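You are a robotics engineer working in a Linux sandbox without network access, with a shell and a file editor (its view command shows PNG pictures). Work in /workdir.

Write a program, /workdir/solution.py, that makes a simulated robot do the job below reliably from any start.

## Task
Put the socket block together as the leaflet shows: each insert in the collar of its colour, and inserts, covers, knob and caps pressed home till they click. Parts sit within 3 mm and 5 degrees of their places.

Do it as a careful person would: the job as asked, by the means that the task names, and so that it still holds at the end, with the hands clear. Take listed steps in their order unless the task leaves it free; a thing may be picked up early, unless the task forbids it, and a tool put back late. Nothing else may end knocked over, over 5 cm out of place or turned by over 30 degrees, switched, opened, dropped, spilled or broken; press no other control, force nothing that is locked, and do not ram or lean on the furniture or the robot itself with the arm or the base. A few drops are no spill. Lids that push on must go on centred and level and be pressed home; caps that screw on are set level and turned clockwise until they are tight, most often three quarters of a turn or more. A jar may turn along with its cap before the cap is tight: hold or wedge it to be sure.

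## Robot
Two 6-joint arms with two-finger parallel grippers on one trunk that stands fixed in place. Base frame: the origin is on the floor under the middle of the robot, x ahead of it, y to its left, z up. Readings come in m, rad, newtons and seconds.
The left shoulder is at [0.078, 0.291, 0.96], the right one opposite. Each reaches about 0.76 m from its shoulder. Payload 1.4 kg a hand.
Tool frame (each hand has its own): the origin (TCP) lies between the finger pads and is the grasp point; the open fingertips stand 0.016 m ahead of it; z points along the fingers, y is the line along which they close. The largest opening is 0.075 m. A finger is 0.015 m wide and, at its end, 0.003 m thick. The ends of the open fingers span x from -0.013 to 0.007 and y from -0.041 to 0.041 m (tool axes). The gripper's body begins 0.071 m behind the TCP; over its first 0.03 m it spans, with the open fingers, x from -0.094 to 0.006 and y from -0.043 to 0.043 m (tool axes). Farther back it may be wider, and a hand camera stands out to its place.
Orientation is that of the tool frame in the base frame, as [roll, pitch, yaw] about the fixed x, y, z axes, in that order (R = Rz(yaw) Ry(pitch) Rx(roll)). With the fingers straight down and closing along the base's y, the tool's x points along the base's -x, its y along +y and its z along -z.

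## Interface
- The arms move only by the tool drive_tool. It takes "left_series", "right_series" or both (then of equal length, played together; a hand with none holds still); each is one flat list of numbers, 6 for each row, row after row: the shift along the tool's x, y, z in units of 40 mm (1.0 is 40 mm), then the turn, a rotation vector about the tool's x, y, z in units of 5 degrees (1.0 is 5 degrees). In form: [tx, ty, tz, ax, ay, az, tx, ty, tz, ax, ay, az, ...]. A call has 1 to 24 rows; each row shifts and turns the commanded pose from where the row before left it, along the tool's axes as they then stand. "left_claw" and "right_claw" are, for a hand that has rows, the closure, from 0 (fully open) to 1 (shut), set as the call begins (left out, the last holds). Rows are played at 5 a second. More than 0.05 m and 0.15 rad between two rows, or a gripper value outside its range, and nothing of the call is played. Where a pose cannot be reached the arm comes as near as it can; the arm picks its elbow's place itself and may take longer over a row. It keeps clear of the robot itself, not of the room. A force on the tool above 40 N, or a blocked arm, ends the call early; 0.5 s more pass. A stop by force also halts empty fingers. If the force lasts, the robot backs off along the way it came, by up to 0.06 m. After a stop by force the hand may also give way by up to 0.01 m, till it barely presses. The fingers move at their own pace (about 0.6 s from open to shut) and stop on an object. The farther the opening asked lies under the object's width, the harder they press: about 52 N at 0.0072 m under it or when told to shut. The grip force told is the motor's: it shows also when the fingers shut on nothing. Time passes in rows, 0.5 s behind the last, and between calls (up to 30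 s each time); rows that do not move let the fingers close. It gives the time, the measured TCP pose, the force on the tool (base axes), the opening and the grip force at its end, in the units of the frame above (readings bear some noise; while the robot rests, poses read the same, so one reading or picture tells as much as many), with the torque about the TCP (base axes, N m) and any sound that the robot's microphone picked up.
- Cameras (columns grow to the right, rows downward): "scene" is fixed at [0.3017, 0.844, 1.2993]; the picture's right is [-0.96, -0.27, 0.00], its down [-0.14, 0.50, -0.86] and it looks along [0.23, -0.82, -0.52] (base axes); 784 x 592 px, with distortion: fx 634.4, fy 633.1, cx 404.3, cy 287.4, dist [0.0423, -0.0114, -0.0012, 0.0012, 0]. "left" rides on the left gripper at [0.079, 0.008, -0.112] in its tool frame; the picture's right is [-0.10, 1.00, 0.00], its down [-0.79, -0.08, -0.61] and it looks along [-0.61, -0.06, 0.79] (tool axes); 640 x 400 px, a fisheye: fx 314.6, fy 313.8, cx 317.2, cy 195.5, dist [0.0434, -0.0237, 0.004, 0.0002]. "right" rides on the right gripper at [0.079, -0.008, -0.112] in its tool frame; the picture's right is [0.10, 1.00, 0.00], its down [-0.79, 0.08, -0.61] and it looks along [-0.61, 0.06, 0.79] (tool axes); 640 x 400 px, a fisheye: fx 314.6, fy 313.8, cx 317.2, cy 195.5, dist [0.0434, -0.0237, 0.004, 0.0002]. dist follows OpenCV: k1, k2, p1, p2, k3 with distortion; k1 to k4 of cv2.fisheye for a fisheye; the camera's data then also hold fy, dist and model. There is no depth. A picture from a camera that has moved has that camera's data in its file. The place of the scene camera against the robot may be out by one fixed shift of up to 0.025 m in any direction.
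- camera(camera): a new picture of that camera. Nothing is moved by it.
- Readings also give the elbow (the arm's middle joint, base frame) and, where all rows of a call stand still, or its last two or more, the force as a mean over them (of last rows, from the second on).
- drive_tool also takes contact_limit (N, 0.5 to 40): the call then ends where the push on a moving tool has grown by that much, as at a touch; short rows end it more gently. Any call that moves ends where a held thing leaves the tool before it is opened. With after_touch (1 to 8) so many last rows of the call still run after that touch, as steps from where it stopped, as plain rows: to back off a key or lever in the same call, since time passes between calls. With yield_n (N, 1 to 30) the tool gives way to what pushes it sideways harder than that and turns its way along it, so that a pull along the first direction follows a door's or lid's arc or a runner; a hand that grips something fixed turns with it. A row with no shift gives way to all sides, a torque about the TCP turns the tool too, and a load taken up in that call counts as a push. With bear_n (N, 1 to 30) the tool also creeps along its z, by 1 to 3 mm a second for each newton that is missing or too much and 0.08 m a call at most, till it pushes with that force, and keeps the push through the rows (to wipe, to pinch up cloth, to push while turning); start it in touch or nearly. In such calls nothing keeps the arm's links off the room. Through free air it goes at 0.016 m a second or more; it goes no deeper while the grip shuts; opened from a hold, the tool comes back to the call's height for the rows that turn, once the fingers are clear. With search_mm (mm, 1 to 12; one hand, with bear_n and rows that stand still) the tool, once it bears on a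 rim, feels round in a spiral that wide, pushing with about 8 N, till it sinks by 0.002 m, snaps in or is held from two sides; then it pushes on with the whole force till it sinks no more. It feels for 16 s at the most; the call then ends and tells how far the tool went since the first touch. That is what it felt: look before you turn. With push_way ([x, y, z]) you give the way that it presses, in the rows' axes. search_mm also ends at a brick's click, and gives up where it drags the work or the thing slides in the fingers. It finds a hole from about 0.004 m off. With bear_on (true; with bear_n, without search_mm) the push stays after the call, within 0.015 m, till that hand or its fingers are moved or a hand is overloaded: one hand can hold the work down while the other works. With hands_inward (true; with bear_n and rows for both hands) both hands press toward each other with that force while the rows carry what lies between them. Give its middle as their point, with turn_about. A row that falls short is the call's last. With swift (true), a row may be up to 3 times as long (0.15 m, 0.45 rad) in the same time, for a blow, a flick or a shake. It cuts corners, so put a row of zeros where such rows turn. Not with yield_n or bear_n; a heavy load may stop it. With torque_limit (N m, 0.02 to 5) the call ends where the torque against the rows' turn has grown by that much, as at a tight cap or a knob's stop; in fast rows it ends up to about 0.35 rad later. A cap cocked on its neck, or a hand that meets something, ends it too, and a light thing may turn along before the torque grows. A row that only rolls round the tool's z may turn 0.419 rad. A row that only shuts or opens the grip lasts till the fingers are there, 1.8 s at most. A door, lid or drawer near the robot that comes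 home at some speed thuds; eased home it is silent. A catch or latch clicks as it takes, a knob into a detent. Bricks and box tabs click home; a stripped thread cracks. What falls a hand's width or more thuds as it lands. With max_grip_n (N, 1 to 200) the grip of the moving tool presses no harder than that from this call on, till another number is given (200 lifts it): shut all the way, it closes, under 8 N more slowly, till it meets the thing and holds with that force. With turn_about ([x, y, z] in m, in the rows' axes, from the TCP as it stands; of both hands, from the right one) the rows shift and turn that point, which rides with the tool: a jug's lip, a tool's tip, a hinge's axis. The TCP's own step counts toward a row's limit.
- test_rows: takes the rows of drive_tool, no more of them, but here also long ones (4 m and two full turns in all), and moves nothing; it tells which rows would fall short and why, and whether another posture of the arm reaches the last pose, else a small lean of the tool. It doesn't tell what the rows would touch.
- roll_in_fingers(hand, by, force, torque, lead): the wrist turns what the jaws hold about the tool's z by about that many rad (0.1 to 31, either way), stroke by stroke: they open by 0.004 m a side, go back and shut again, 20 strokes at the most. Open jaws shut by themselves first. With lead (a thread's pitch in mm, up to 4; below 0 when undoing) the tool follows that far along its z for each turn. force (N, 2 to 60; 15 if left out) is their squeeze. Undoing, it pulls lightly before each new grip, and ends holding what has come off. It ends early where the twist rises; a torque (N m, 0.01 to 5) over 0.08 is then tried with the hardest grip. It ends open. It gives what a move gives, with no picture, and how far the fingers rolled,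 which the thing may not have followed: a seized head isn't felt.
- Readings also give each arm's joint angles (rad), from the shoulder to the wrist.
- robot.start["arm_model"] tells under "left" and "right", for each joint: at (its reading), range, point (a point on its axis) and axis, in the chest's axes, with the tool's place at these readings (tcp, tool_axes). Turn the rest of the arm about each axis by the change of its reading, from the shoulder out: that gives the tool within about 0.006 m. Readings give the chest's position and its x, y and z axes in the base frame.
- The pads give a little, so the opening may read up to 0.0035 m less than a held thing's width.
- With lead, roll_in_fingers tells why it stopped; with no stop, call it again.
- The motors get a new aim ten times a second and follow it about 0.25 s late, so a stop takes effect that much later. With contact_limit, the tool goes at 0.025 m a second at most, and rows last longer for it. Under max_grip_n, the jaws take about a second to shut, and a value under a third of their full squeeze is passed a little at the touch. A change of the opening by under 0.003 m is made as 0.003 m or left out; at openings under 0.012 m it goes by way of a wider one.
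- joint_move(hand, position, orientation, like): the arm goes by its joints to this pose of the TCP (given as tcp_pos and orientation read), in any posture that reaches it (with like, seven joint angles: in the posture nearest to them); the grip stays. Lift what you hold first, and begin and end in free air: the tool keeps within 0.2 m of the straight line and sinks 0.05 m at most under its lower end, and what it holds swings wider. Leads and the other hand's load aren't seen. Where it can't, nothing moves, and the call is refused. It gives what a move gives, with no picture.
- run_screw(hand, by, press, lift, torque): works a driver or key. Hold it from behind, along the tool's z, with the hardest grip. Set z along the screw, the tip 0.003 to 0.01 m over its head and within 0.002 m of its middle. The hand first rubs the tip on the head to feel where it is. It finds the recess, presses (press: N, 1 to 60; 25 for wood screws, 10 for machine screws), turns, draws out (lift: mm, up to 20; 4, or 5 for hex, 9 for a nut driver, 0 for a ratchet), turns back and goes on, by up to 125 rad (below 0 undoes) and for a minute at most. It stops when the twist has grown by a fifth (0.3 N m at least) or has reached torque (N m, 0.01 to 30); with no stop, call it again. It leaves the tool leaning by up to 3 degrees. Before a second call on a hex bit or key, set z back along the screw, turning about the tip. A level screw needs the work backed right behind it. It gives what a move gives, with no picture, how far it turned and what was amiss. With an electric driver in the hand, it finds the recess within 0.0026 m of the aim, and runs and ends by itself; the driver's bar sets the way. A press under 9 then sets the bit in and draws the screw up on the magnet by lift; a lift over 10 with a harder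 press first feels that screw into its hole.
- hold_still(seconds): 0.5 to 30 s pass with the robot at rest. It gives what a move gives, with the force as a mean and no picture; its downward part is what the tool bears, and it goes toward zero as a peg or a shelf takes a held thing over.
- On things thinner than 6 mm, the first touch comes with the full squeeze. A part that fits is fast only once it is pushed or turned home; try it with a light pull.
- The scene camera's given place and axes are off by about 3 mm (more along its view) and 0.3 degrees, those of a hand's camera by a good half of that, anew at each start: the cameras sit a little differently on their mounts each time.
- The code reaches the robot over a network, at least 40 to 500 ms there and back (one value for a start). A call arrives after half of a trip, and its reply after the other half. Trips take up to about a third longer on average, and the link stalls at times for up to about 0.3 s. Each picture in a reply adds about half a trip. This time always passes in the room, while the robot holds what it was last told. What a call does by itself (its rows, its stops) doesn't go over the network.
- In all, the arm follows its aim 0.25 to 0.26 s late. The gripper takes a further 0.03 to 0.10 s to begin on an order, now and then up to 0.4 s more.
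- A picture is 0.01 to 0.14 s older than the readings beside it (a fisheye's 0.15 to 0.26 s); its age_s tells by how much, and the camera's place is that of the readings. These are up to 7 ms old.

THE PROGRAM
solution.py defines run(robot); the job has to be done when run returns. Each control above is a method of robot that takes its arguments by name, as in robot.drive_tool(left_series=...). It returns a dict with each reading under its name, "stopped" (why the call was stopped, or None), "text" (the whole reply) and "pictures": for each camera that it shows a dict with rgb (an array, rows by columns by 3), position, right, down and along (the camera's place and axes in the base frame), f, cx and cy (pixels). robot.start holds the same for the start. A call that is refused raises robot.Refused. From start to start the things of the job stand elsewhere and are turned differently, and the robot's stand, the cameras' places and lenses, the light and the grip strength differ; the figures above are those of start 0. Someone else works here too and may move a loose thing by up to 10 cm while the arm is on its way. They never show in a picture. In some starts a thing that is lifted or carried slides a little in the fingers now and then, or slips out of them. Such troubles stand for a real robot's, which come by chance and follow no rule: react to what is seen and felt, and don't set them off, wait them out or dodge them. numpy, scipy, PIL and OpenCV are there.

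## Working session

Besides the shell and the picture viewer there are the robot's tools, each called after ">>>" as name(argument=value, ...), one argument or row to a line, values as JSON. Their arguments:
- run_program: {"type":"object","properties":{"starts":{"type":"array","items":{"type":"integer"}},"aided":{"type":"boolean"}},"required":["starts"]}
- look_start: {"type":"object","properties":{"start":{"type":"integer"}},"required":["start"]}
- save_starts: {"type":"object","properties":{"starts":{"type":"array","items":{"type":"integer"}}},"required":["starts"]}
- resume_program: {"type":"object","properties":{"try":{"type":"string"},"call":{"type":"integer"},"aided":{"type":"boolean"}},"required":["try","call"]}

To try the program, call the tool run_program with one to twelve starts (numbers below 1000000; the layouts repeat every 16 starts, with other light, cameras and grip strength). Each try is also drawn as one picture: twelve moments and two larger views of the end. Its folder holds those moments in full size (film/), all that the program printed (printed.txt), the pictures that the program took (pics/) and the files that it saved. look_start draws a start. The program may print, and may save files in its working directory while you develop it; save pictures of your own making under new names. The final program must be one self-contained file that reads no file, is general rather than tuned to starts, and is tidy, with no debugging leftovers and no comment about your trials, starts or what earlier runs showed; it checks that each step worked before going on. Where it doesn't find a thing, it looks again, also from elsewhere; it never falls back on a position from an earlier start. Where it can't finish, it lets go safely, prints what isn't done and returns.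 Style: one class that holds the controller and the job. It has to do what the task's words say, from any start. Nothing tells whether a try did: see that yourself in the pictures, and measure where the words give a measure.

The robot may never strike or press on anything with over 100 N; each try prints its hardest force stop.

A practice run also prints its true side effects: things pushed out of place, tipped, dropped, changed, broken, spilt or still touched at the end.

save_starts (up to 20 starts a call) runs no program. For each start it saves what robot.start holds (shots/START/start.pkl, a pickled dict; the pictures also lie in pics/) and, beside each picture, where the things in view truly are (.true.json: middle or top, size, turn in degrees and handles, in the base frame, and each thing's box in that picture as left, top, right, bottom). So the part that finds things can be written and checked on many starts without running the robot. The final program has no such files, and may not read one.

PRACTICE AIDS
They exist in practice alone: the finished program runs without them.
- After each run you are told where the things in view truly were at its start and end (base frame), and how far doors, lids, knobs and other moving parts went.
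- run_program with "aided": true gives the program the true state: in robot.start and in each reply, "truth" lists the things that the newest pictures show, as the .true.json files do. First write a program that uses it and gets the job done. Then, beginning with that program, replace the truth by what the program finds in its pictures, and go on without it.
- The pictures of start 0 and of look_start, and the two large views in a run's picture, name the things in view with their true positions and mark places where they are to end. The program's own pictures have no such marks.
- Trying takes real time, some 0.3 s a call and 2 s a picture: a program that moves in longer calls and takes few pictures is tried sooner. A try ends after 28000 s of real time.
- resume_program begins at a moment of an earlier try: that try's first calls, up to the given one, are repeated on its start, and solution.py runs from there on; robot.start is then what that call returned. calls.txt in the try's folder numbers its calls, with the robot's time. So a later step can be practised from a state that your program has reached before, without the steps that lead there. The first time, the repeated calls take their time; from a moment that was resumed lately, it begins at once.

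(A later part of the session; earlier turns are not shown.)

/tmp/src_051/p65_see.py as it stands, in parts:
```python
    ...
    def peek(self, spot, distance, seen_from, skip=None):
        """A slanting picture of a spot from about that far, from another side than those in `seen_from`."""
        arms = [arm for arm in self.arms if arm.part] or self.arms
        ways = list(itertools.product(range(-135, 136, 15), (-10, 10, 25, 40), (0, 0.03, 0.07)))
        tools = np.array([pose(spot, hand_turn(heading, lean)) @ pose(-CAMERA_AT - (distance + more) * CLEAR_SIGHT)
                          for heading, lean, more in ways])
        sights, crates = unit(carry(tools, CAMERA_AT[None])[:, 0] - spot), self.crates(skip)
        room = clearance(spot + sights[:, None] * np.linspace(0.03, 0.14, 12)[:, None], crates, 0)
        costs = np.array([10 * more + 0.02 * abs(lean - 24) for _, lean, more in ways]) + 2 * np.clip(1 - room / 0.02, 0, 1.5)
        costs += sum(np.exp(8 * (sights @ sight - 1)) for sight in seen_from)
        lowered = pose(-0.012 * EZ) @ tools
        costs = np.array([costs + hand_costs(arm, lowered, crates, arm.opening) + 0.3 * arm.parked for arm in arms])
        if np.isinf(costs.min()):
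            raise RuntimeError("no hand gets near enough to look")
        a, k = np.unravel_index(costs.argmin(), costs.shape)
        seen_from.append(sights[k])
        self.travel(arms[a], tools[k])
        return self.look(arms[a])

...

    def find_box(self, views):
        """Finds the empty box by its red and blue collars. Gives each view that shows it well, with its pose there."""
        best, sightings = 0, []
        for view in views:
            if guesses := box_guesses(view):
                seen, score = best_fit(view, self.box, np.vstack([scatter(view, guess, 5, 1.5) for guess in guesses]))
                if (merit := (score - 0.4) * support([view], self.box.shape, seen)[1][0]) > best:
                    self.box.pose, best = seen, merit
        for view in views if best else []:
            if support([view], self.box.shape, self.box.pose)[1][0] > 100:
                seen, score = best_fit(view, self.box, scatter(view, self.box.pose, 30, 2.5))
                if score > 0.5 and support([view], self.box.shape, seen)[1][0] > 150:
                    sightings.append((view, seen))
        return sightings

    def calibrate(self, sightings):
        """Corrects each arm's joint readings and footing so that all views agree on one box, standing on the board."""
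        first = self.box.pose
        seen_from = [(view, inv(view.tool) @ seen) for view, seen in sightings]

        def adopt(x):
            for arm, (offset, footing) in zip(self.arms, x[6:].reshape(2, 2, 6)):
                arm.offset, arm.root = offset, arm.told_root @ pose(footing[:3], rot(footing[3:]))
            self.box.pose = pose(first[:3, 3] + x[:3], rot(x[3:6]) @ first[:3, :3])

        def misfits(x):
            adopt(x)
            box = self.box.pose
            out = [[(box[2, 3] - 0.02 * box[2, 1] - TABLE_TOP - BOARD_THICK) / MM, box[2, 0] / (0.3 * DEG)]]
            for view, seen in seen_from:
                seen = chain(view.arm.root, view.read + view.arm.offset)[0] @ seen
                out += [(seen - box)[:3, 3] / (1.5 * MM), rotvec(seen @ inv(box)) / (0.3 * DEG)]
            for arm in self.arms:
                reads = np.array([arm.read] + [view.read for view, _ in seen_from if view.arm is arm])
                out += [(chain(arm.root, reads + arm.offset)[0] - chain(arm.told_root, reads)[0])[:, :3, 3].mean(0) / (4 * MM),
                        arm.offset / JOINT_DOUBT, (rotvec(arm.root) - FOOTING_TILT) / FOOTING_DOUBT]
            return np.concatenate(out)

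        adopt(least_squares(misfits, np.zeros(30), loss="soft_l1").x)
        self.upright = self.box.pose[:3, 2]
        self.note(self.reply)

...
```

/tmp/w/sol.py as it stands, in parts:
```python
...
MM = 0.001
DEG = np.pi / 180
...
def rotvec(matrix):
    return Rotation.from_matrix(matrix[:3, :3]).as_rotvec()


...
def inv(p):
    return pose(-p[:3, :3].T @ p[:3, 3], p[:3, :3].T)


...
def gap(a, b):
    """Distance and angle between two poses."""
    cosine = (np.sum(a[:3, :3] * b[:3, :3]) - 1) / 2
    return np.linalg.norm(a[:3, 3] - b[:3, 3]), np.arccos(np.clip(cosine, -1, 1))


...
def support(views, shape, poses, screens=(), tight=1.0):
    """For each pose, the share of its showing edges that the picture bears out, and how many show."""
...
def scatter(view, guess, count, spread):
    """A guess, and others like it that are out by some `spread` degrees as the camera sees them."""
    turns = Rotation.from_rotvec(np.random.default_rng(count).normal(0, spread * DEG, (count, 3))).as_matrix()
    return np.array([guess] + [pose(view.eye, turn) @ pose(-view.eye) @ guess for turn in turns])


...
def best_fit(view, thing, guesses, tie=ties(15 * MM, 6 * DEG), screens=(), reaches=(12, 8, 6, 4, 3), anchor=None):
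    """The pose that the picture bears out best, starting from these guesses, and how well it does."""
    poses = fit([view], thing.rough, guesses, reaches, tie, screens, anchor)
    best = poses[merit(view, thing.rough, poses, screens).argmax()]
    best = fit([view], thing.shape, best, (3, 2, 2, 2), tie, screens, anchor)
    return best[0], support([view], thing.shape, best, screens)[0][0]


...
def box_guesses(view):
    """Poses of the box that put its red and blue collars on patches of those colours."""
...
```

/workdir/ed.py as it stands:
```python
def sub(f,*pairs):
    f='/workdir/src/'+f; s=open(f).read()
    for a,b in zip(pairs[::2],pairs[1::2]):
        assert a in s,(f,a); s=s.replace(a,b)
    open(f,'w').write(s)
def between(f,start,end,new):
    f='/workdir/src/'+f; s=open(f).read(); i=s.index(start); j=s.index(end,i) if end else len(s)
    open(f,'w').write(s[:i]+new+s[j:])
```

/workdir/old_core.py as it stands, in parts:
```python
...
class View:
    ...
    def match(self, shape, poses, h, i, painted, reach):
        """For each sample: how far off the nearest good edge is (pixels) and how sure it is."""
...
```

```bash
cd /workdir && cat ed.py && cat > /tmp/e.py <<'EOF'
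from ed import *
between('src/p65_see.py','    def find_box(self, views):','    def calibrate(self','''    def find_box(self, views):
        """Finds the empty box by its red and blue collars. Gives each view that shows it well, with its pose there."""
        finds, sightings = [], []
        for view in views:
            if guesses := box_guesses(view):
                seen, score = best_fit(view, self.box, np.vstack([scatter(view, guess, 5, 1.5) for guess in guesses]))
                finds.append(((score - 0.4) * support([view], self.box.shape, seen)[1][0], view.arm, seen))
        finds = sorted((find for find in finds if find[0] > 0), key=lambda find: -find[0])
        for view in views if finds else []:
            self.box.pose = finds[0][2]
            if support([view], self.box.shape, self.box.pose)[1][0] > 100:
                own = [seen for _, arm, seen in finds if arm is view.arm and gap(seen, self.box.pose)[0] < 0.1]
                guesses = [scatter(view, self.box.pose, 30, 2.5)] + [scatter(view, seen, 8, 1.5) for seen in own[:4]]
                seen, score = best_fit(view, self.box, np.vstack(guesses))
                if score > 0.5 and support([view], self.box.shape, seen)[1][0] > 150:
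                    sightings.append((view, seen))
        return sightings

''')
sub('src/p65_see.py','''                out += [(seen - box)[:3, 3] / (1.5 * MM), rotvec(seen @ inv(box)) / (0.3 * DEG)]
''','''                off = np.r_[(seen - box)[:3, 3] / (1.5 * MM), rotvec(seen @ inv(box)) / (0.3 * DEG)]
                out.append(off / (1 + np.mean(off ** 2)) ** 0.25)  # a view that is far out counts for less
''')
sub('src/p65_see.py','np.zeros(30), loss="soft_l1").x','np.zeros(30)).x')
sub('src/p65_see.py','(-10, 10, 25, 40), (0, 0.03, 0.07)))','(-10, 10, 25, 40), (0, 0.03, 0.07, 0.2)))')
sub('src/p65_see.py','''        costs = np.array([10 * more + 0.02 * abs(lean - 24) for _, lean, more in ways]) + 2 * np.clip(1 - room / 0.02, 0, 1.5)
        costs += sum(np.exp(8 * (sights @ sight - 1)) for sight in seen_from)
''','''        costs = np.array([10 * more + 20 * (more > 0.1) + 0.02 * abs(lean - 24) for _, lean, more in ways])
        costs += 2 * np.clip(1 - room / 0.02, 0, 1.5) + sum(np.exp(8 * (sights @ sight - 1)) for sight in seen_from)
''')
EOF
PYTHONPATH=. python3 /tmp/e.py; sed -n 48,68p src/p65_see.py; cat rs.sh pl.sh; ./pl.sh 053_start147 "PART switch cover" 120 'land\|truth'
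```

```text
def sub(f,*pairs):
    f='/workdir/src/'+f; s=open(f).read()
    for a,b in zip(pairs[::2],pairs[1::2]):
        assert a in s,(f,a); s=s.replace(a,b)
    open(f,'w').write(s)
def between(f,start,end,new):
    f='/workdir/src/'+f; s=open(f).read(); i=s.index(start); j=s.index(end,i) if end else len(s)
    open(f,'w').write(s[:i]+new+s[j:])

    def find_box(self, views):
        """Finds the empty box by its red and blue collars. Gives each view that shows it well, with its pose there."""
        best, sightings = 0, []
        for view in views:
            if guesses := box_guesses(view):
                seen, score = best_fit(view, self.box, np.vstack([scatter(view, guess, 5, 1.5) for guess in guesses]))
                if (merit := (score - 0.4) * support([view], self.box.shape, seen)[1][0]) > best:
                    self.box.pose, best = seen, merit
        for view in views if best else []:
            if support([view], self.box.shape, self.box.pose)[1][0] > 100:
                seen, score = best_fit(view, self.box, scatter(view, self.box.pose, 30, 2.5))
                if score > 0.5 and support([view], self.box.shape, seen)[1][0] > 150:
                    sightings.append((view, seen))
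        return sightings

    def calibrate(self, sightings):
        """Corrects each arm's joint readings and footing so that all views agree on one box, standing on the board."""
        first = self.box.pose
        seen_from = [(view, inv(view.tool) @ seen) for view, seen in sightings]

#!/bin/bash
# rs.sh nparts run:call run:call ...
cd /workdir; ./build.sh dev; n=$1; shift; L=""
for a in "$@"; do f=/workdir/runs/${a%:*}/cp_${a#*:}.pkl; ls $f >/dev/null; L="$L $f"; done
echo "RESUME='$L'; RESUME_PARTS=$n" >> solution.py
#!/bin/bash
# pl.sh rundir-prefix from-pattern nlines [drop]
d=$(ls -d /workdir/runs/$1* | head -1)
grep -v "   cp${4:+\\|$4}" $d/dev.log | grep -A$3 -m1 "$2" | cut -c1-130 | sed 's/\[ */[/g; s/\([^ ]\)  */\1 /g; s/^ *//' | awk '/^pic/{printf " #%s",$2; next}{printf "\n%s",$0}'; echo

PART switch cover 264 #266
inspect 0.62 [3.3 2.1 0.2] tilt 1 True
plan switch cover 0.08 0.48 2.22 0.016 0.0 0
arm left width 0.056 lean 50 fitting True
see part 0.81 [-5.8 -6.2 -1.1] 1.6 #269
see part 0.81 [0.5 2.2 0.2] 0.3 #271
closed 55.1 56.0
see held 0.73 [-0.4 0.1 0.6] [0.1 -0.1 -0.0] #276
goal seat 1.73 [631.8 43.6 811.0]
see held 0.62 [0.4 -0.0 -0.3] [-0.1 0.1 0.1] #278
see box 0.41 [-2.3 -10.0 4.2] [-0.5 0.1 -0.3]
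wide [110.0 59.4 364.1] 0.67 [-1.9 -11.6 3.2] [-1.3 -0.2 0.1] #278
see held 0.62 [0.2 0.0 -0.3] [-0.0 -0.0 0.0] #280
see box 0.72 [0.9 -0.8 0.8] [-1.1 -0.3 0.2] #280
at [-5.0 -6.4 6.1] [-2.7 1.7 -0.1]
at [-3.6 -4.5 -1.9] [-1.4 0.7 0.0]
at [1.3 -2.2 -7.9] [-0.8 0.3 -0.4]
see box 0.73 [-2.9 -2.0 -1.0] [-0.8 -0.2 -0.3] #288
see held 0.68 [-0.5 -0.0 0.6] [0.0 -0.2 -0.1] #288
seat off [-0.1 1.3 1.3] [-0.6 0.1 0.0]
press left 21 0.69
see box 0.67 [0.1 -2.6 2.1] [-0.7 -0.3 0.4] #293
sits 0.55 [-0.1 -0.0 0.9] #293
seat off [-0.1 -0.0 0.9] [0.4 0.2 0.0]
tip [-1.2 -6.4 -8.2] 4
tip 14 [-1.1 -8.7 -9.0] 4
tip 20 [-1.4 -9.0 -9.2] 4
tip 24 [-1.3 -9.2 -8.8] 4
call 301 ['stopped in row 10 (left hand): the arm was blocked (hand on something outside); the commanded pose is now the ']
tip 28 [3.0 -13.4 -8.3] 4
TROUBLE it did not click 304
see box 0.51 [-6.9 7.2 -2.6] [0.2 -0.6 -0.0]
wide [177.3 177.7 306.9] 0.7 [-3.1 6.1 -2.9] [0.3 -4.2 -0.1] #306
sits 0.68 [-0.0 0.1 1.1] #306
seat off [-0.0 0.1 1.1] [0.4 0.2 -0.0]
press left 19 0.56
see box 0.73 [2.4 -4.7 0.3] [-0.7 -1.0 -0.0] #308
sits 0.56 [-0.0 0.1 1.0] #308
seat off [-0.0 0.1 1.0] [0.5 -0.0 -0.0]
tip [0.7 -8.2 -3.3] 4
tip 14 [0.4 -8.8 -4.1] 4
tip 20 [1.0 -10.5 -4.0] 4
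tip 24 [0.6 -11.8 -4.7] 4
tip 28 [0.3 -9.7 -4.4] 4
call 317 ['stopped in row 9 (left hand): the arm was blocked (hand on something outside); the commanded pose is now the m']
tip 32 [8.7 -6.0 -0.4] 4
TROUBLE it did not click 320
see box 0.42 [3.4 5.5 3.5] [0.2 0.1 -0.4]
wide [112.7 154.2 389.2] 0.73 [-0.6 4.7 -0.1] [-0.5 5.0 0.1] #322
sits 0.7 [-0.0 -0.0 1.0] #322
seat off [-0.0 -0.0 1.0] [0.6 0.3 0.0]
plan switch cover 2.03 2.03 3.82 0.016 0.0 0
arm left width 0.056 lean 44 fitting True
see part 0.68 [3.4 -3.8 1.1] 1.1 #324
see part 0.75 [1.2 3.6 0.9] 0.3 #326
closed 55.1 56.0
see held 0.65 [0.9 -0.1 0.7] [-0.1 -0.2 -0.1] #334
goal seat 1.8 [626.9 33.8 812.1]
see held 0.63 [-0.0 -0.0 0.0] [-0.0 -0.0 -0.0] #336
see box 0.7 [3.4 -1.3 0.2] [-0.1 -0.3 0.0] #336
see held 0.72 [0.0 0.0 -0.0] [-0.0 -0.1 -0.0] #338
see box 0.72 [-0.1 0.3 1.4] [-0.3 -0.7 -0.0] #338
at [-7.1 -8.8 2.2] [-3.5 2.2 -0.1]
at [-3.8 -6.6 -1.6] [-1.9 1.1 -0.1]
call 345 ['heard: pop']
at [1.7 -2.9 -8.7] [-0.9 0.1 -0.5]
see box 0.67 [-4.7 -3.5 -2.1] [0.0 -1.0 0.2] #346
see held 0.71 [0.2 0.0 -0.3] [-0.0 0.0 0.0] #346
seat off [-0.8 2.6 1.7] [-1.5 0.0 -0.7]
call 347 ['heard: snap']
press left 20 0.67
see box 0.68 [0.9 0.7 -0.7] [-0.0 -0.0 -0.3] #351
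sits 0.64 [0.1 -0.1 1.7] #351
seat off [0.1 -0.1 1.7] [0.1 -0.0 0.0]
tip [3.3 -4.6 -3.6] 5
tip 14 [1.4 -6.4 -3.7] 5
MEND switch cover 5 1
press left 21 0.79
see box 0.4 [-4.4 -0.6 0.2] [0.2 -0.0 2.0]
wide [89.9 88.9 313.6] 0.65 [0.7 -1.0 3.0] [-0.2 -5.4 -0.2] #360
tip [1.5 -1.5 -4.7] 5
tip 14 [2.7 -3.5 -5.2] 5
tip 20 [0.9 -5.3 -5.4] 5
tip 24 [0.8 -6.6 -5.6] 5
tip 28 [1.1 -7.2 -5.8] 5
call 369 ['stopped in row 9 (left hand): the arm was blocked (hand on something outside); the commanded pose is now the m']
tip 32 [7.1 -9.6 -5.9] 5
MEND socket cover 5 1
press right 19 0.89
see box 0.34 [-1.7 2.9 4.7] [-0.2 -0.2 -0.9]
wide [34.3 73.1 346.2] 0.69 [5.1 14.4 -4.6] [1.5 0.2 0.2]Traceback (most recent call last):
  File "/tmp/e.py", line 2, in <module>
    between('src/p65_see.py','    def find_box(self, views):','    def calibrate(self','''    def find_box(self, views):
    ~~~~~~~^^^^^^^^^^^^^^^^^^^^^^^^^^^^^^^^^^^^^^^^^^^^^^^^^^^^^^^^^^^^^^^^^^^^^^^^^^^^^^^^^^^^^^^^^^^^^^^^^^^^^^^^^^^^^
            """Finds the empty box by its red and blue collars. Gives each view that shows it well, with its pose there."""
            ^^^^^^^^^^^^^^^^^^^^^^^^^^^^^^^^^^^^^^^^^^^^^^^^^^^^^^^^^^^^^^^^^^^^^^^^^^^^^^^^^^^^^^^^^^^^^^^^^^^^^^^^^^^^^^^
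    ...<15 lines>...
    
    
    ''')
    ^^^^
  File "/workdir/ed.py", line 7, in between
    f='/workdir/src/'+f; s=open(f).read(); i=s.index(start); j=s.index(end,i) if end else len(s)
                           ~~~~^^^
FileNotFoundError: [Errno 2] No such file or directory: '/workdir/src/src/p65_see.py'
```

```bash
cd /workdir && cat src/p1b_parts.py
```

```text
PITCH, HOLE_X, BOX_TOP, COLLAR_TOP = 71.0, 129.0, 47.0, 51.0
COLLAR_PAINTS = (RED, DARK, BLUE)


def box_pieces(length=289.4, width=88.0, collar=51.7, inner=(46.5, 40.7), hole=18.0, flange=8.1, label=(45.8, 11.6, 33.8)):
    out = block(bevelled(length, width, flange, BOX_TOP, corner=6), GREY, None)
    out += block(bevelled(320, 104, 0, flange), GREY, None)
    for x, paint in zip((-PITCH, 0, PITCH), COLLAR_PAINTS):
        outer = [oblong(collar, collar, z, x) for z in (BOX_TOP, COLLAR_TOP)]
        out += solid(*outer) + walls(outer, paint, EZ)
        out += walls([oblong(*inner, z, x) for z in (BOX_TOP, COLLAR_TOP)], PLAIN, None, hole=True)
        out += mark(oblong(label[0], label[1], -width / 2, x, label[2])[:, [0, 2, 1]], -EY, paint)
    return out + [p for x in (-HOLE_X, HOLE_X) for p in mark(circle(hole, BOX_TOP, x, sides=12), EZ, DARK)]


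def board_pieces():
    out = block(bevelled(500, 280, 0, 12), BROWN, None)
    for y in (-92, -23.5, 47.5, 116):
        out += solid(*[oblong(60, 8, z, -208, y) for z in (12, 22)])
    for y in (-25, 45):
        out += solid(*[circle(26, z, 215, y, 12) for z in (12, 23)])
    return out


def insert_pieces(paint, body=(46.0, 40.0, 31.0), head=(38.0, 30.0), under=1.5, over=1.75, pad=(6.2, 10.2, 10.0), top=43.0):
    out = block(bevelled(*body[:2], 0, body[2], under), paint) + block(bevelled(*head, body[2], top, 0, over), paint, EZ)
    return out + [p for x in (-pad[2], pad[2]) for p in mark(oblong(*pad[:2], top, x), EZ, BRASS)]


def frame_pieces(window=53.0, low=0.6, high=6.4):
    out = walls(bevelled(222, 80, low, high, corner=5), WHITE)
    for x in (-PITCH, 0, PITCH):
        out += walls([oblong(window, window, z, x) for z in (low, high)], WHITE, hole=True)
    bars = [(218, 13.5, 0, y) for y in (-33.25, 33.25)] + [(18, 53, x, 0) for x in (-35.5, 35.5)]
    for length, width, x, y in bars + [(13.5, 53, x, 0) for x in (-104.25, 104.25)]:
        out += solid(oblong(length, width, low, x, y), oblong(length, width, high, x, y))
        for z, face in ((low, -EZ), (high, EZ)):
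            out += dots(np.array([[x + k * (length - 13) / 2, y + k * (width - 13) / 2, z] for k in (-.8, 0, .8)]) * MM,
                        face, WHITE)
    return out


def cover_base(height, crown=None):
    """A cover's rounded lower part, with the recess for an insert's head in its underside."""
    return block(bevelled(56, 56, 0, height, corner=2.6), WHITE, crown=crown) + mark(oblong(38.6, 30.6, 0), -EZ, DARK)


def switch_cover_pieces():
    return cover_base(8) + block(bevelled(56, 56, 8, 16, 0, 1.5), WHITE, None) + mark(oblong(14, 4, 16), EZ, RED)


def socket_cover_pieces(height=20.5, floor=10.4):
    out = [p for p in cover_base(height, EZ) if p[0] != "solid"] + solid(*bevelled(56, 56, 0, floor, corner=2.6))
    for length, width, x, y in [(54, 8.5, 0, -23.7), (54, 8.5, 0, 23.7), (8.5, 54, -23.7, 0), (8.5, 54, 23.7, 0)]:
        out += solid(oblong(length, width, floor, x, y), oblong(length, width, height, x, y))
    out += mark(circle(38.5, height), EZ, PLAIN)
    return out + [p for x in (-9.5, 9.5) for p in mark(circle(4.5, floor, x, sides=8), EZ, DARK)]


def timer_cover_pieces(height=14.1):
    out = cover_base(8) + block(bevelled(56, 56, 8, height), WHITE, None)
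    out += block(bevelled(5.7, None, height, 24, 0, 1.2), BRASS, EZ)
    return out + [p for k in range(12) for p in mark(carry(spin(EZ, 30 * k), oblong(4.6, 1.9, height, 21)), EZ, BLUE)]


def knob_pieces(diameter=27.25, height=16.45, hole=8.0):
    return block(bevelled(diameter, None, 0, height), BLUE) + mark(circle(hole, 0, sides=12), -EZ, DARK)


def cap_pieces(head=23.9, stem=17.6, neck=10.0, height=22.0, under=1.5, over=2.0):
    return block(bevelled(head, None, neck, height, 0, over), DARK) + block(bevelled(stem, None, 0, neck, under), DARK)
```

```bash
cd /workdir && sed -i "s#src/p65_see.py#p65_see.py#g" /tmp/e.py && PYTHONPATH=. python3 /tmp/e.py && cat > /tmp/w/clk.py <<'EOF'
import glob,re,os,collections
import numpy as np
rows=[]
for d in sorted(glob.glob('/workdir/runs/03[2-9]*')+glob.glob('/workdir/runs/0[45]*')):
    if not os.path.exists(d+'/dev.log'): continue
    part=None;cur=None
    for l in open(d+'/dev.log'):
        w=l.split()
        if l.startswith('PART'): part=' '.join(w[1:-1])
        elif l.startswith('MEND'): part='mend'
        elif w[:1]==['press']: k=int(w[2]); cur=dict(run=d.split('/')[-1],part=part,arm=w[1][0],head=90*(k//11),lean=10+5*(k%11),tips=[],click=None); rows.append(cur)
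        elif w[:1]==['tip'] and cur:
            m=re.match(r'\s*tip (\d*)\s*\[(.*)\] (\d+)',l); f=int(m[1] or 4); v=np.array(m[2].split(),float); c=int(m[3])
            cur['tips'].append((f,v,c))
for r in rows:
    t=r['tips']
    if len(t)>1: r['f']=t[-1][0]; r['ok']=t[-1][2]>t[0][2]; r['pre']=len(t)==2 and not r['ok']
for part in ('socket insert','switch insert','timer insert','socket cover','switch cover','timer cover','knob'):
    print(part)
    for lo,hi in ((10,25),(30,35),(40,45),(50,60)):
        R=[r for r in rows if r['part']==part and lo<=r['lean']<=hi and 'f' in r and not r['pre']]
        print('  lean',lo,hi,len(R),sorted(collections.Counter((r['f'] if r['ok'] else -r['f']) for r in R).items()), np.round(np.mean([r['tips'][-1][1] for r in R],0),1) if R else '')
for r in rows:
    if 'f' in r and not r['ok'] and not r['pre']: print(r['run'],r['part'],r['arm'],r['head'],r['lean'],[(f,*np.round(v).astype(int).tolist()) for f,v,c in r['tips']])
EOF
python3 /tmp/w/clk.py
```

```text
socket insert
  lean 10 25 8 [(20, 1), (24, 7)] [ 0.2  1.  -3.6]
  lean 30 35 14 [(24, 9), (28, 5)] [-0.4 -0.7 -4.8]
  lean 40 45 25 [(20, 6), (24, 19)] [ 0.3 -0.4 -4.1]
  lean 50 60 17 [(20, 17)] [ 0.1  0.1 -4.4]
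switch insert
  lean 10 25 18 [(20, 6), (24, 12)] [-0.  -0.3 -3.9]
  lean 30 35 18 [(20, 2), (24, 12), (28, 4)] [ 0.1 -0.7 -4.6]
  lean 40 45 10 [(24, 10)] [-0.8 -0.2 -4.7]
  lean 50 60 17 [(20, 14), (24, 3)] [-0.4 -2.  -5.7]
timer insert
  lean 10 25 8 [(24, 8)] [ 1.   0.2 -3.4]
  lean 30 35 23 [(20, 6), (24, 14), (28, 3)] [-0.1  0.9 -4. ]
  lean 40 45 11 [(24, 8), (28, 3)] [-0.4 -1.1 -4.9]
  lean 50 60 21 [(20, 16), (24, 5)] [ 0.6 -0.  -4.8]
socket cover
  lean 10 25 12 [(24, 10), (28, 2)] [-0.1  0.9 -3.1]
  lean 30 35 11 [(24, 6), (28, 5)] [-0.3 -0.8 -4.2]
  lean 40 45 15 [(20, 1), (24, 14)] [ 0.7 -0.6 -4.3]
  lean 50 60 18 [(20, 5), (24, 13)] [-0.2  1.  -2.5]
switch cover
  lean 10 25 13 [(24, 10), (28, 3)] [-0.  -0.2 -4.1]
  lean 30 35 16 [(24, 11), (28, 5)] [-0.  -0.7 -4.9]
  lean 40 45 10 [(20, 1), (24, 8), (28, 1)] [-0.7 -0.4 -5. ]
  lean 50 60 20 [(-32, 1), (-28, 4), (20, 10), (24, 5)] [ 1.  -2.5 -4.9]
timer cover
  lean 10 25 7 [(24, 6), (28, 1)] [ 1.3  0.1 -4. ]
  lean 30 35 16 [(20, 1), (24, 9), (28, 6)] [ 0.2 -0.  -4.5]
  lean 40 45 9 [(20, 1), (24, 6), (28, 2)] [ 0.5 -0.4 -4.7]
  lean 50 60 18 [(20, 12), (24, 6)] [-0.  -1.  -4.7]
knob
  lean 10 25 3 [(20, 3)] [-0.3  0.1 -3.3]
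  lean 30 35 16 [(20, 16)] [ 0.4 -0.4 -4. ]
  lean 40 45 12 [(20, 9), (24, 3)] [ 0.6 -0.  -4.2]
  lean 50 60 18 [(20, 18)] [ 0.2 -0.1 -5. ]
033_start42 mend l 90 25 [(4, 0, -3, -4), (14, 1, -3, -4), (20, 1, -3, -4), (24, 0, -3, -4), (28, 0, -3, -5), (32, 0, -3, -4), (36, 1, -3, -4)]
033_start42 mend r 90 35 [(4, 4, -10, -16), (14, 5, -11, -16), (20, 6, -10, -16), (24, 5, -11, -16), (28, 5, -11, -16), (32, 6, -10, -16)]
033_start42 mend r 90 45 [(4, 1, -2, -5), (14, 1, -3, -5), (20, 0, -3, -5), (24, 2, -3, -4), (28, 1, 0, -4)]
033_start42 mend r 90 45 [(4, 1, 0, -4), (14, 2, 0, -5), (20, 0, 0, -5), (24, 2, 1, -4), (28, 2, 0, -4), (32, 2, 4, -3)]
033_start42 mend l 90 35 [(4, 0, 0, -4), (14, 0, 0, -4), (20, 0, 1, -3), (24, 0, 1, -4), (28, 0, 0, -4), (32, 2, 0, -4)]
033_start42 mend l 90 45 [(4, 0, -2, -4), (14, 0, -2, -4), (20, 0, -2, -4), (24, 0, -2, -4), (28, 1, -2, -4), (32, 4, 0, -2)]
033_start45 mend r 90 25 [(4, 0, -2, -4), (14, 1, -2, -4), (20, 1, -2, -4), (24, 1, -2, -4), (28, 2, -2, -4), (32, 1, -2, -4)]
033_start45 mend l 90 25 [(4, -5, -12, -11), (14, -5, -15, -15), (20, -6, -14, -15), (24, -4, -13, -14), (28, -4, -14, -15), (32, -5, -14, -15), (36, -5, -14, -16)]
033_start45 mend r 90 30 [(4, 2, 1, -3), (14, 1, 1, -3), (20, 2, 1, -4), (24, 2, 0, -4), (28, 3, 1, -3), (32, 4, 2, -4)]
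033_start45 mend r 90 30 [(4, 1, -1, -3), (14, 1, -1, -3), (20, 1, -1, -3), (24, 1, -1, -3), (28, 1, -2, -3), (32, 2, 0, -4)]
033_start45 mend r 90 45 [(4, 1, -1, -4), (14, 1, -1, -4), (20, 2, 0, -4), (24, 2, -1, -4), (28, 4, 2, -4)]
033_start45 mend r 90 40 [(4, 1, 0, -4), (14, 2, 0, -4), (20, 2, 0, -3), (24, 1, 0, -4), (28, 2, 0, -3), (32, 4, 3, -3)]
037_start49 mend l 90 50 [(4, -2, -3, -5), (14, -3, -1, -4), (20, -3, -2, -5), (24, -3, -3, -4), (28, -1, -3, -1)]
040_start71 mend l 90 40 [(4, 0, 0, -4), (14, 0, 0, -4), (20, 1, 0, -4), (24, 0, 0, -4), (28, 1, -1, -4), (32, 6, 4, -2)]
052_start115 switch cover l 90 55 [(4, 1, 0, -7), (14, 1, -3, -7), (20, 3, -5, -7), (24, 0, -8, -8), (28, 5, -10, -6)]
052_start115 switch cover l 90 50 [(4, 2, -3, -4), (14, 3, -4, -4), (20, 2, -6, -5), (24, 2, -6, -5), (28, 7, -4, -2)]
053_start147 switch cover l 90 60 [(4, -1, -6, -8), (14, -1, -9, -9), (20, -1, -9, -9), (24, -1, -9, -9), (28, 3, -13, -8)]
053_start147 switch cover l 90 50 [(4, 1, -8, -3), (14, 0, -9, -4), (20, 1, -10, -4), (24, 1, -12, -5), (28, 0, -10, -4), (32, 9, -6, 0)]
053_start147 mend l 90 60 [(4, 2, -2, -5), (14, 3, -4, -5), (20, 1, -5, -5), (24, 1, -7, -6), (28, 1, -7, -6), (32, 7, -10, -6)]
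053_start147 mend r 90 50 [(4, -1, 1, -4), (14, -2, -1, -4), (20, -1, -1, -4), (24, -2, 2, -4), (28, 0, 3, -3)]
053_start147 mend r 90 50 [(4, 0, -2, -5), (14, -1, -1, -4), (20, 0, 0, -5), (24, 1, 2, -5), (28, 2, 3, -2)]
053_start203 switch cover l 90 60 [(4, -1, -1, -4), (14, 0, -2, -4), (20, -1, 0, -4), (24, -2, 3, -5), (28, 0, 4, -3)]
```

```bash
cd /workdir && ./pl.sh 052_start115 "PART switch cover" 90 'land\|truth\|see part\|see held' | sed -n '8,75p'; ./pl.sh 053_start203 "PART switch cover" 60 'land\|truth\|see part\|see held' | sed -n '8,45p'; ls runs/053_start147 | head -80; tail -30 runs/053_start147/calls.txt
```

```text
see box 0.73 [3.3 -6.2 0.5] [-0.3 -0.1 0.1] #252 #254
see box 0.76 [-0.4 -0.6 -0.4] [-0.4 -0.2 -0.2] #254
at [-2.6 -1.6 0.7] [-2.5 2.0 0.0]
at [-4.0 -4.1 -2.6] [-1.1 0.9 0.2]
at [0.5 -1.2 -8.8] [-0.4 -0.0 -0.5]
see box 0.77 [-2.5 -1.5 -1.8] [-0.4 -0.7 -0.4] #262 #262
seat off [-0.3 1.7 1.4] [-0.8 0.2 -0.1]
press left 20 0.63
see box 0.73 [0.5 -1.8 2.5] [-0.3 0.1 0.0] #267
sits 0.69 [-0.0 -0.1 1.1] #267
seat off [-0.0 -0.1 1.1] [0.1 0.1 0.0]
tip [1.3 -0.1 -7.2] 4
tip 14 [0.8 -3.4 -7.0] 4
tip 20 [2.7 -5.1 -6.8] 4
tip 24 [0.5 -7.8 -8.5] 4
call 275 ['stopped in row 10 (left hand): the arm was blocked (hand on something outside); the commanded pose is now the ']
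tip 28 [5.3 -9.5 -6.0] 4
TROUBLE it did not click 278
see box 0.49 [-1.6 2.4 -5.0] [-0.0 -0.5 1.3]
wide [194.2 195.8 493.3] 0.78 [0.4 3.3 -1.0] [-0.2 -4.6 0.3] #280
sits 0.68 [-0.0 0.0 1.0] #280
seat off [-0.0 0.0 1.0] [0.2 0.1 -0.0]
press left 19 0.54
see box 0.76 [-1.0 -3.0 -0.7] [0.2 -0.3 -0.1] #282
sits 0.71 [-0.1 0.0 1.0] #282
seat off [-0.1 0.0 1.0] [0.0 0.2 -0.0]
tip [2.3 -3.3 -3.7] 4
tip 14 [2.7 -3.5 -4.3] 4
tip 20 [1.9 -5.8 -4.9] 4
tip 24 [1.6 -6.5 -5.2] 4
call 290 ['stopped in row 10 (left hand): the arm was blocked (hand on something outside); the commanded pose is now the ']
tip 28 [6.9 -4.5 -1.7] 4
TROUBLE it did not click 293
see box 0.81 [0.7 3.2 1.1] [-0.1 -0.0 -0.0] #295
sits 0.66 [-0.0 0.0 1.0] #295
seat off [-0.0 0.0 1.0] [0.1 0.1 -0.0]
plan switch cover 1.23 1.23 2.2 0.016 0 0
arm left width 0.056 lean 50 fitting True #297 #299
closed 55.1 56.0
wide held 0.3 0.5 #305
goal seat 0.91 [626.0 38.2 808.6]
wide held 0.3 0.48 #307
see box 0.39 [6.3 0.1 -0.0] [0.3 0.3 -0.4]
wide [102.0 68.9 468.4] 0.74 [0.9 -0.6 -0.7] [-0.1 4.7 -0.0] #307
wide held 0.38 0.39 #309
see box 0.74 [0.7 0.6 -0.2] [0.0 0.0 0.1] #309
at [-1.9 0.0 -1.1] [-2.6 2.0 0.3]
at [-1.8 -1.7 -3.7] [-0.8 0.2 0.2]
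call 315 ['heard: pop']
at [1.3 -4.2 -8.0] [-0.9 0.4 -0.5]
see box 0.77 [-0.9 -0.5 -1.1] [-0.0 0.2 -0.2] #317 #317
seat off [1.0 -4.1 1.0] [-0.6 0.3 -0.3]
wide held 0.41 0.44 #320
see box 0.72 [0.8 0.7 1.3] [0.1 -0.0 0.2] #320
at [-2.2 1.1 -1.3] [-4.0 -2.9 0.1]
at [4.5 -6.5 -8.7] [-1.5 -0.1 -0.8]
inspect 0.61 [-2.4 0.4 -1.2] tilt 90 True
plan switch cover 0.0 0.41 1.94 0.016 0.0 0
arm left width 0.056 lean 30 fitting True #318 #320
closed 55.0 56.0 #324
goal seat 1.54 [626.0 -5.5 808.2]
wide held 0.44 0.45 #327
see box 0.65 [6.2 4.8 1.2] [0.1 0.4 -0.0] #327 #329
see box 0.66 [-0.4 -0.6 0.2] [-0.2 0.1 -0.3] #329
at [1.1 0.6 -0.1] [-3.4 2.4 0.2]
at [0.3 -2.0 -7.5] [-0.8 0.2 0.1]
see box 0.73 [-1.5 -0.5 -1.0] [0.1 0.3 -0.4] #335 #335
seat off [-0.5 -1.5 1.3] [-0.5 0.1 0.4]
press left 21 0.98
see box 0.7 [1.4 0.7 1.5] [-0.1 0.0 0.4] #340
sits 0.59 [-0.0 -0.1 1.0] #340
seat off [-0.0 -0.1 1.0] [0.4 0.2 0.0]
tip [-1.2 -0.6 -4.1] 4
tip 14 [-0.5 -1.7 -4.2] 4
tip 20 [-1.0 0.1 -4.4] 4
tip 24 [-1.5 2.7 -5.1] 4
call 348 ['stopped in row 9 (left hand): the arm was blocked (hand on something outside); the commanded pose is now the m']
tip 28 [-0.1 3.8 -3.4] 4
TROUBLE it did not click 351
see box 0.73 [-1.6 -1.4 -1.2] [-0.1 -0.1 -0.1] #353
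sits 0.66 [0.0 -0.4 1.9] #353
seat off [0.0 -0.4 1.9] [-0.9 0.3 0.0]
press left 21 0.92
see box 0.65 [1.0 -2.1 0.7] [0.0 0.1 0.2] #355
sits 0.66 [-0.0 -0.3 1.4] #355
seat off [-0.0 -0.3 1.4] [-0.4 0.1 0.0]
tip [0.6 -1.9 -3.5] 4
tip 14 [0.4 -1.3 -3.8] 4
tip 20 [0.5 0.3 -3.2] 4
call 362 ['heard: snap', 'stopped in row 10 (left hand): the arm was blocked (hand on something outside); the commanded pose is
calls.txt
cp_107.pkl
cp_117.pkl
cp_128.pkl
cp_143.pkl
cp_154.pkl
cp_166.pkl
cp_169.pkl
cp_177.pkl
cp_187.pkl
cp_206.pkl
cp_209.pkl
cp_221.pkl
cp_228.pkl
cp_239.pkl
cp_252.pkl
cp_264.pkl
cp_276.pkl
cp_28.pkl
cp_291.pkl
cp_304.pkl
cp_306.pkl
cp_320.pkl
cp_334.pkl
cp_349.pkl
cp_358.pkl
cp_38.pkl
cp_399.pkl
cp_410.pkl
cp_434.pkl
cp_441.pkl
cp_45.pkl
cp_451.pkl
cp_464.pkl
cp_475.pkl
cp_485.pkl
cp_497.pkl
cp_507.pkl
cp_518.pkl
cp_530.pkl
cp_539.pkl
cp_552.pkl
cp_56.pkl
cp_562.pkl
cp_574.pkl
cp_583.pkl
cp_71.pkl
cp_81.pkl
cp_92.pkl
dev.log
film
film.png
pics
printed.txt
shots.pkl
solution.py
555 1199.5 s drive_tool
556 1199.8 s camera
557 1202.2 s drive_tool
558 1202.5 s camera
559 1205.0 s drive_tool
560 1206.8 s drive_tool
561 1208.7 s drive_tool
562 1209.0 s camera
563 1212.4 s drive_tool
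564 1212.7 s camera
565 1215.7 s drive_tool
566 1216.0 s camera
567 1219.0 s drive_tool
568 1220.2 s drive_tool
569 1225.8 s drive_tool
570 1228.6 s drive_tool
571 1228.9 s camera
572 1230.5 s drive_tool
573 1232.1 s drive_tool
574 1234.1 s drive_tool
575 1235.3 s drive_tool
576 1235.6 s camera
577 1238.5 s drive_tool
578 1240.7 s drive_tool
579 1242.9 s drive_tool
580 1244.1 s drive_tool
581 1246.7 s drive_tool
582 1247.9 s drive_tool
583 1249.9 s drive_tool
584 1254.3 s drive_tool
```

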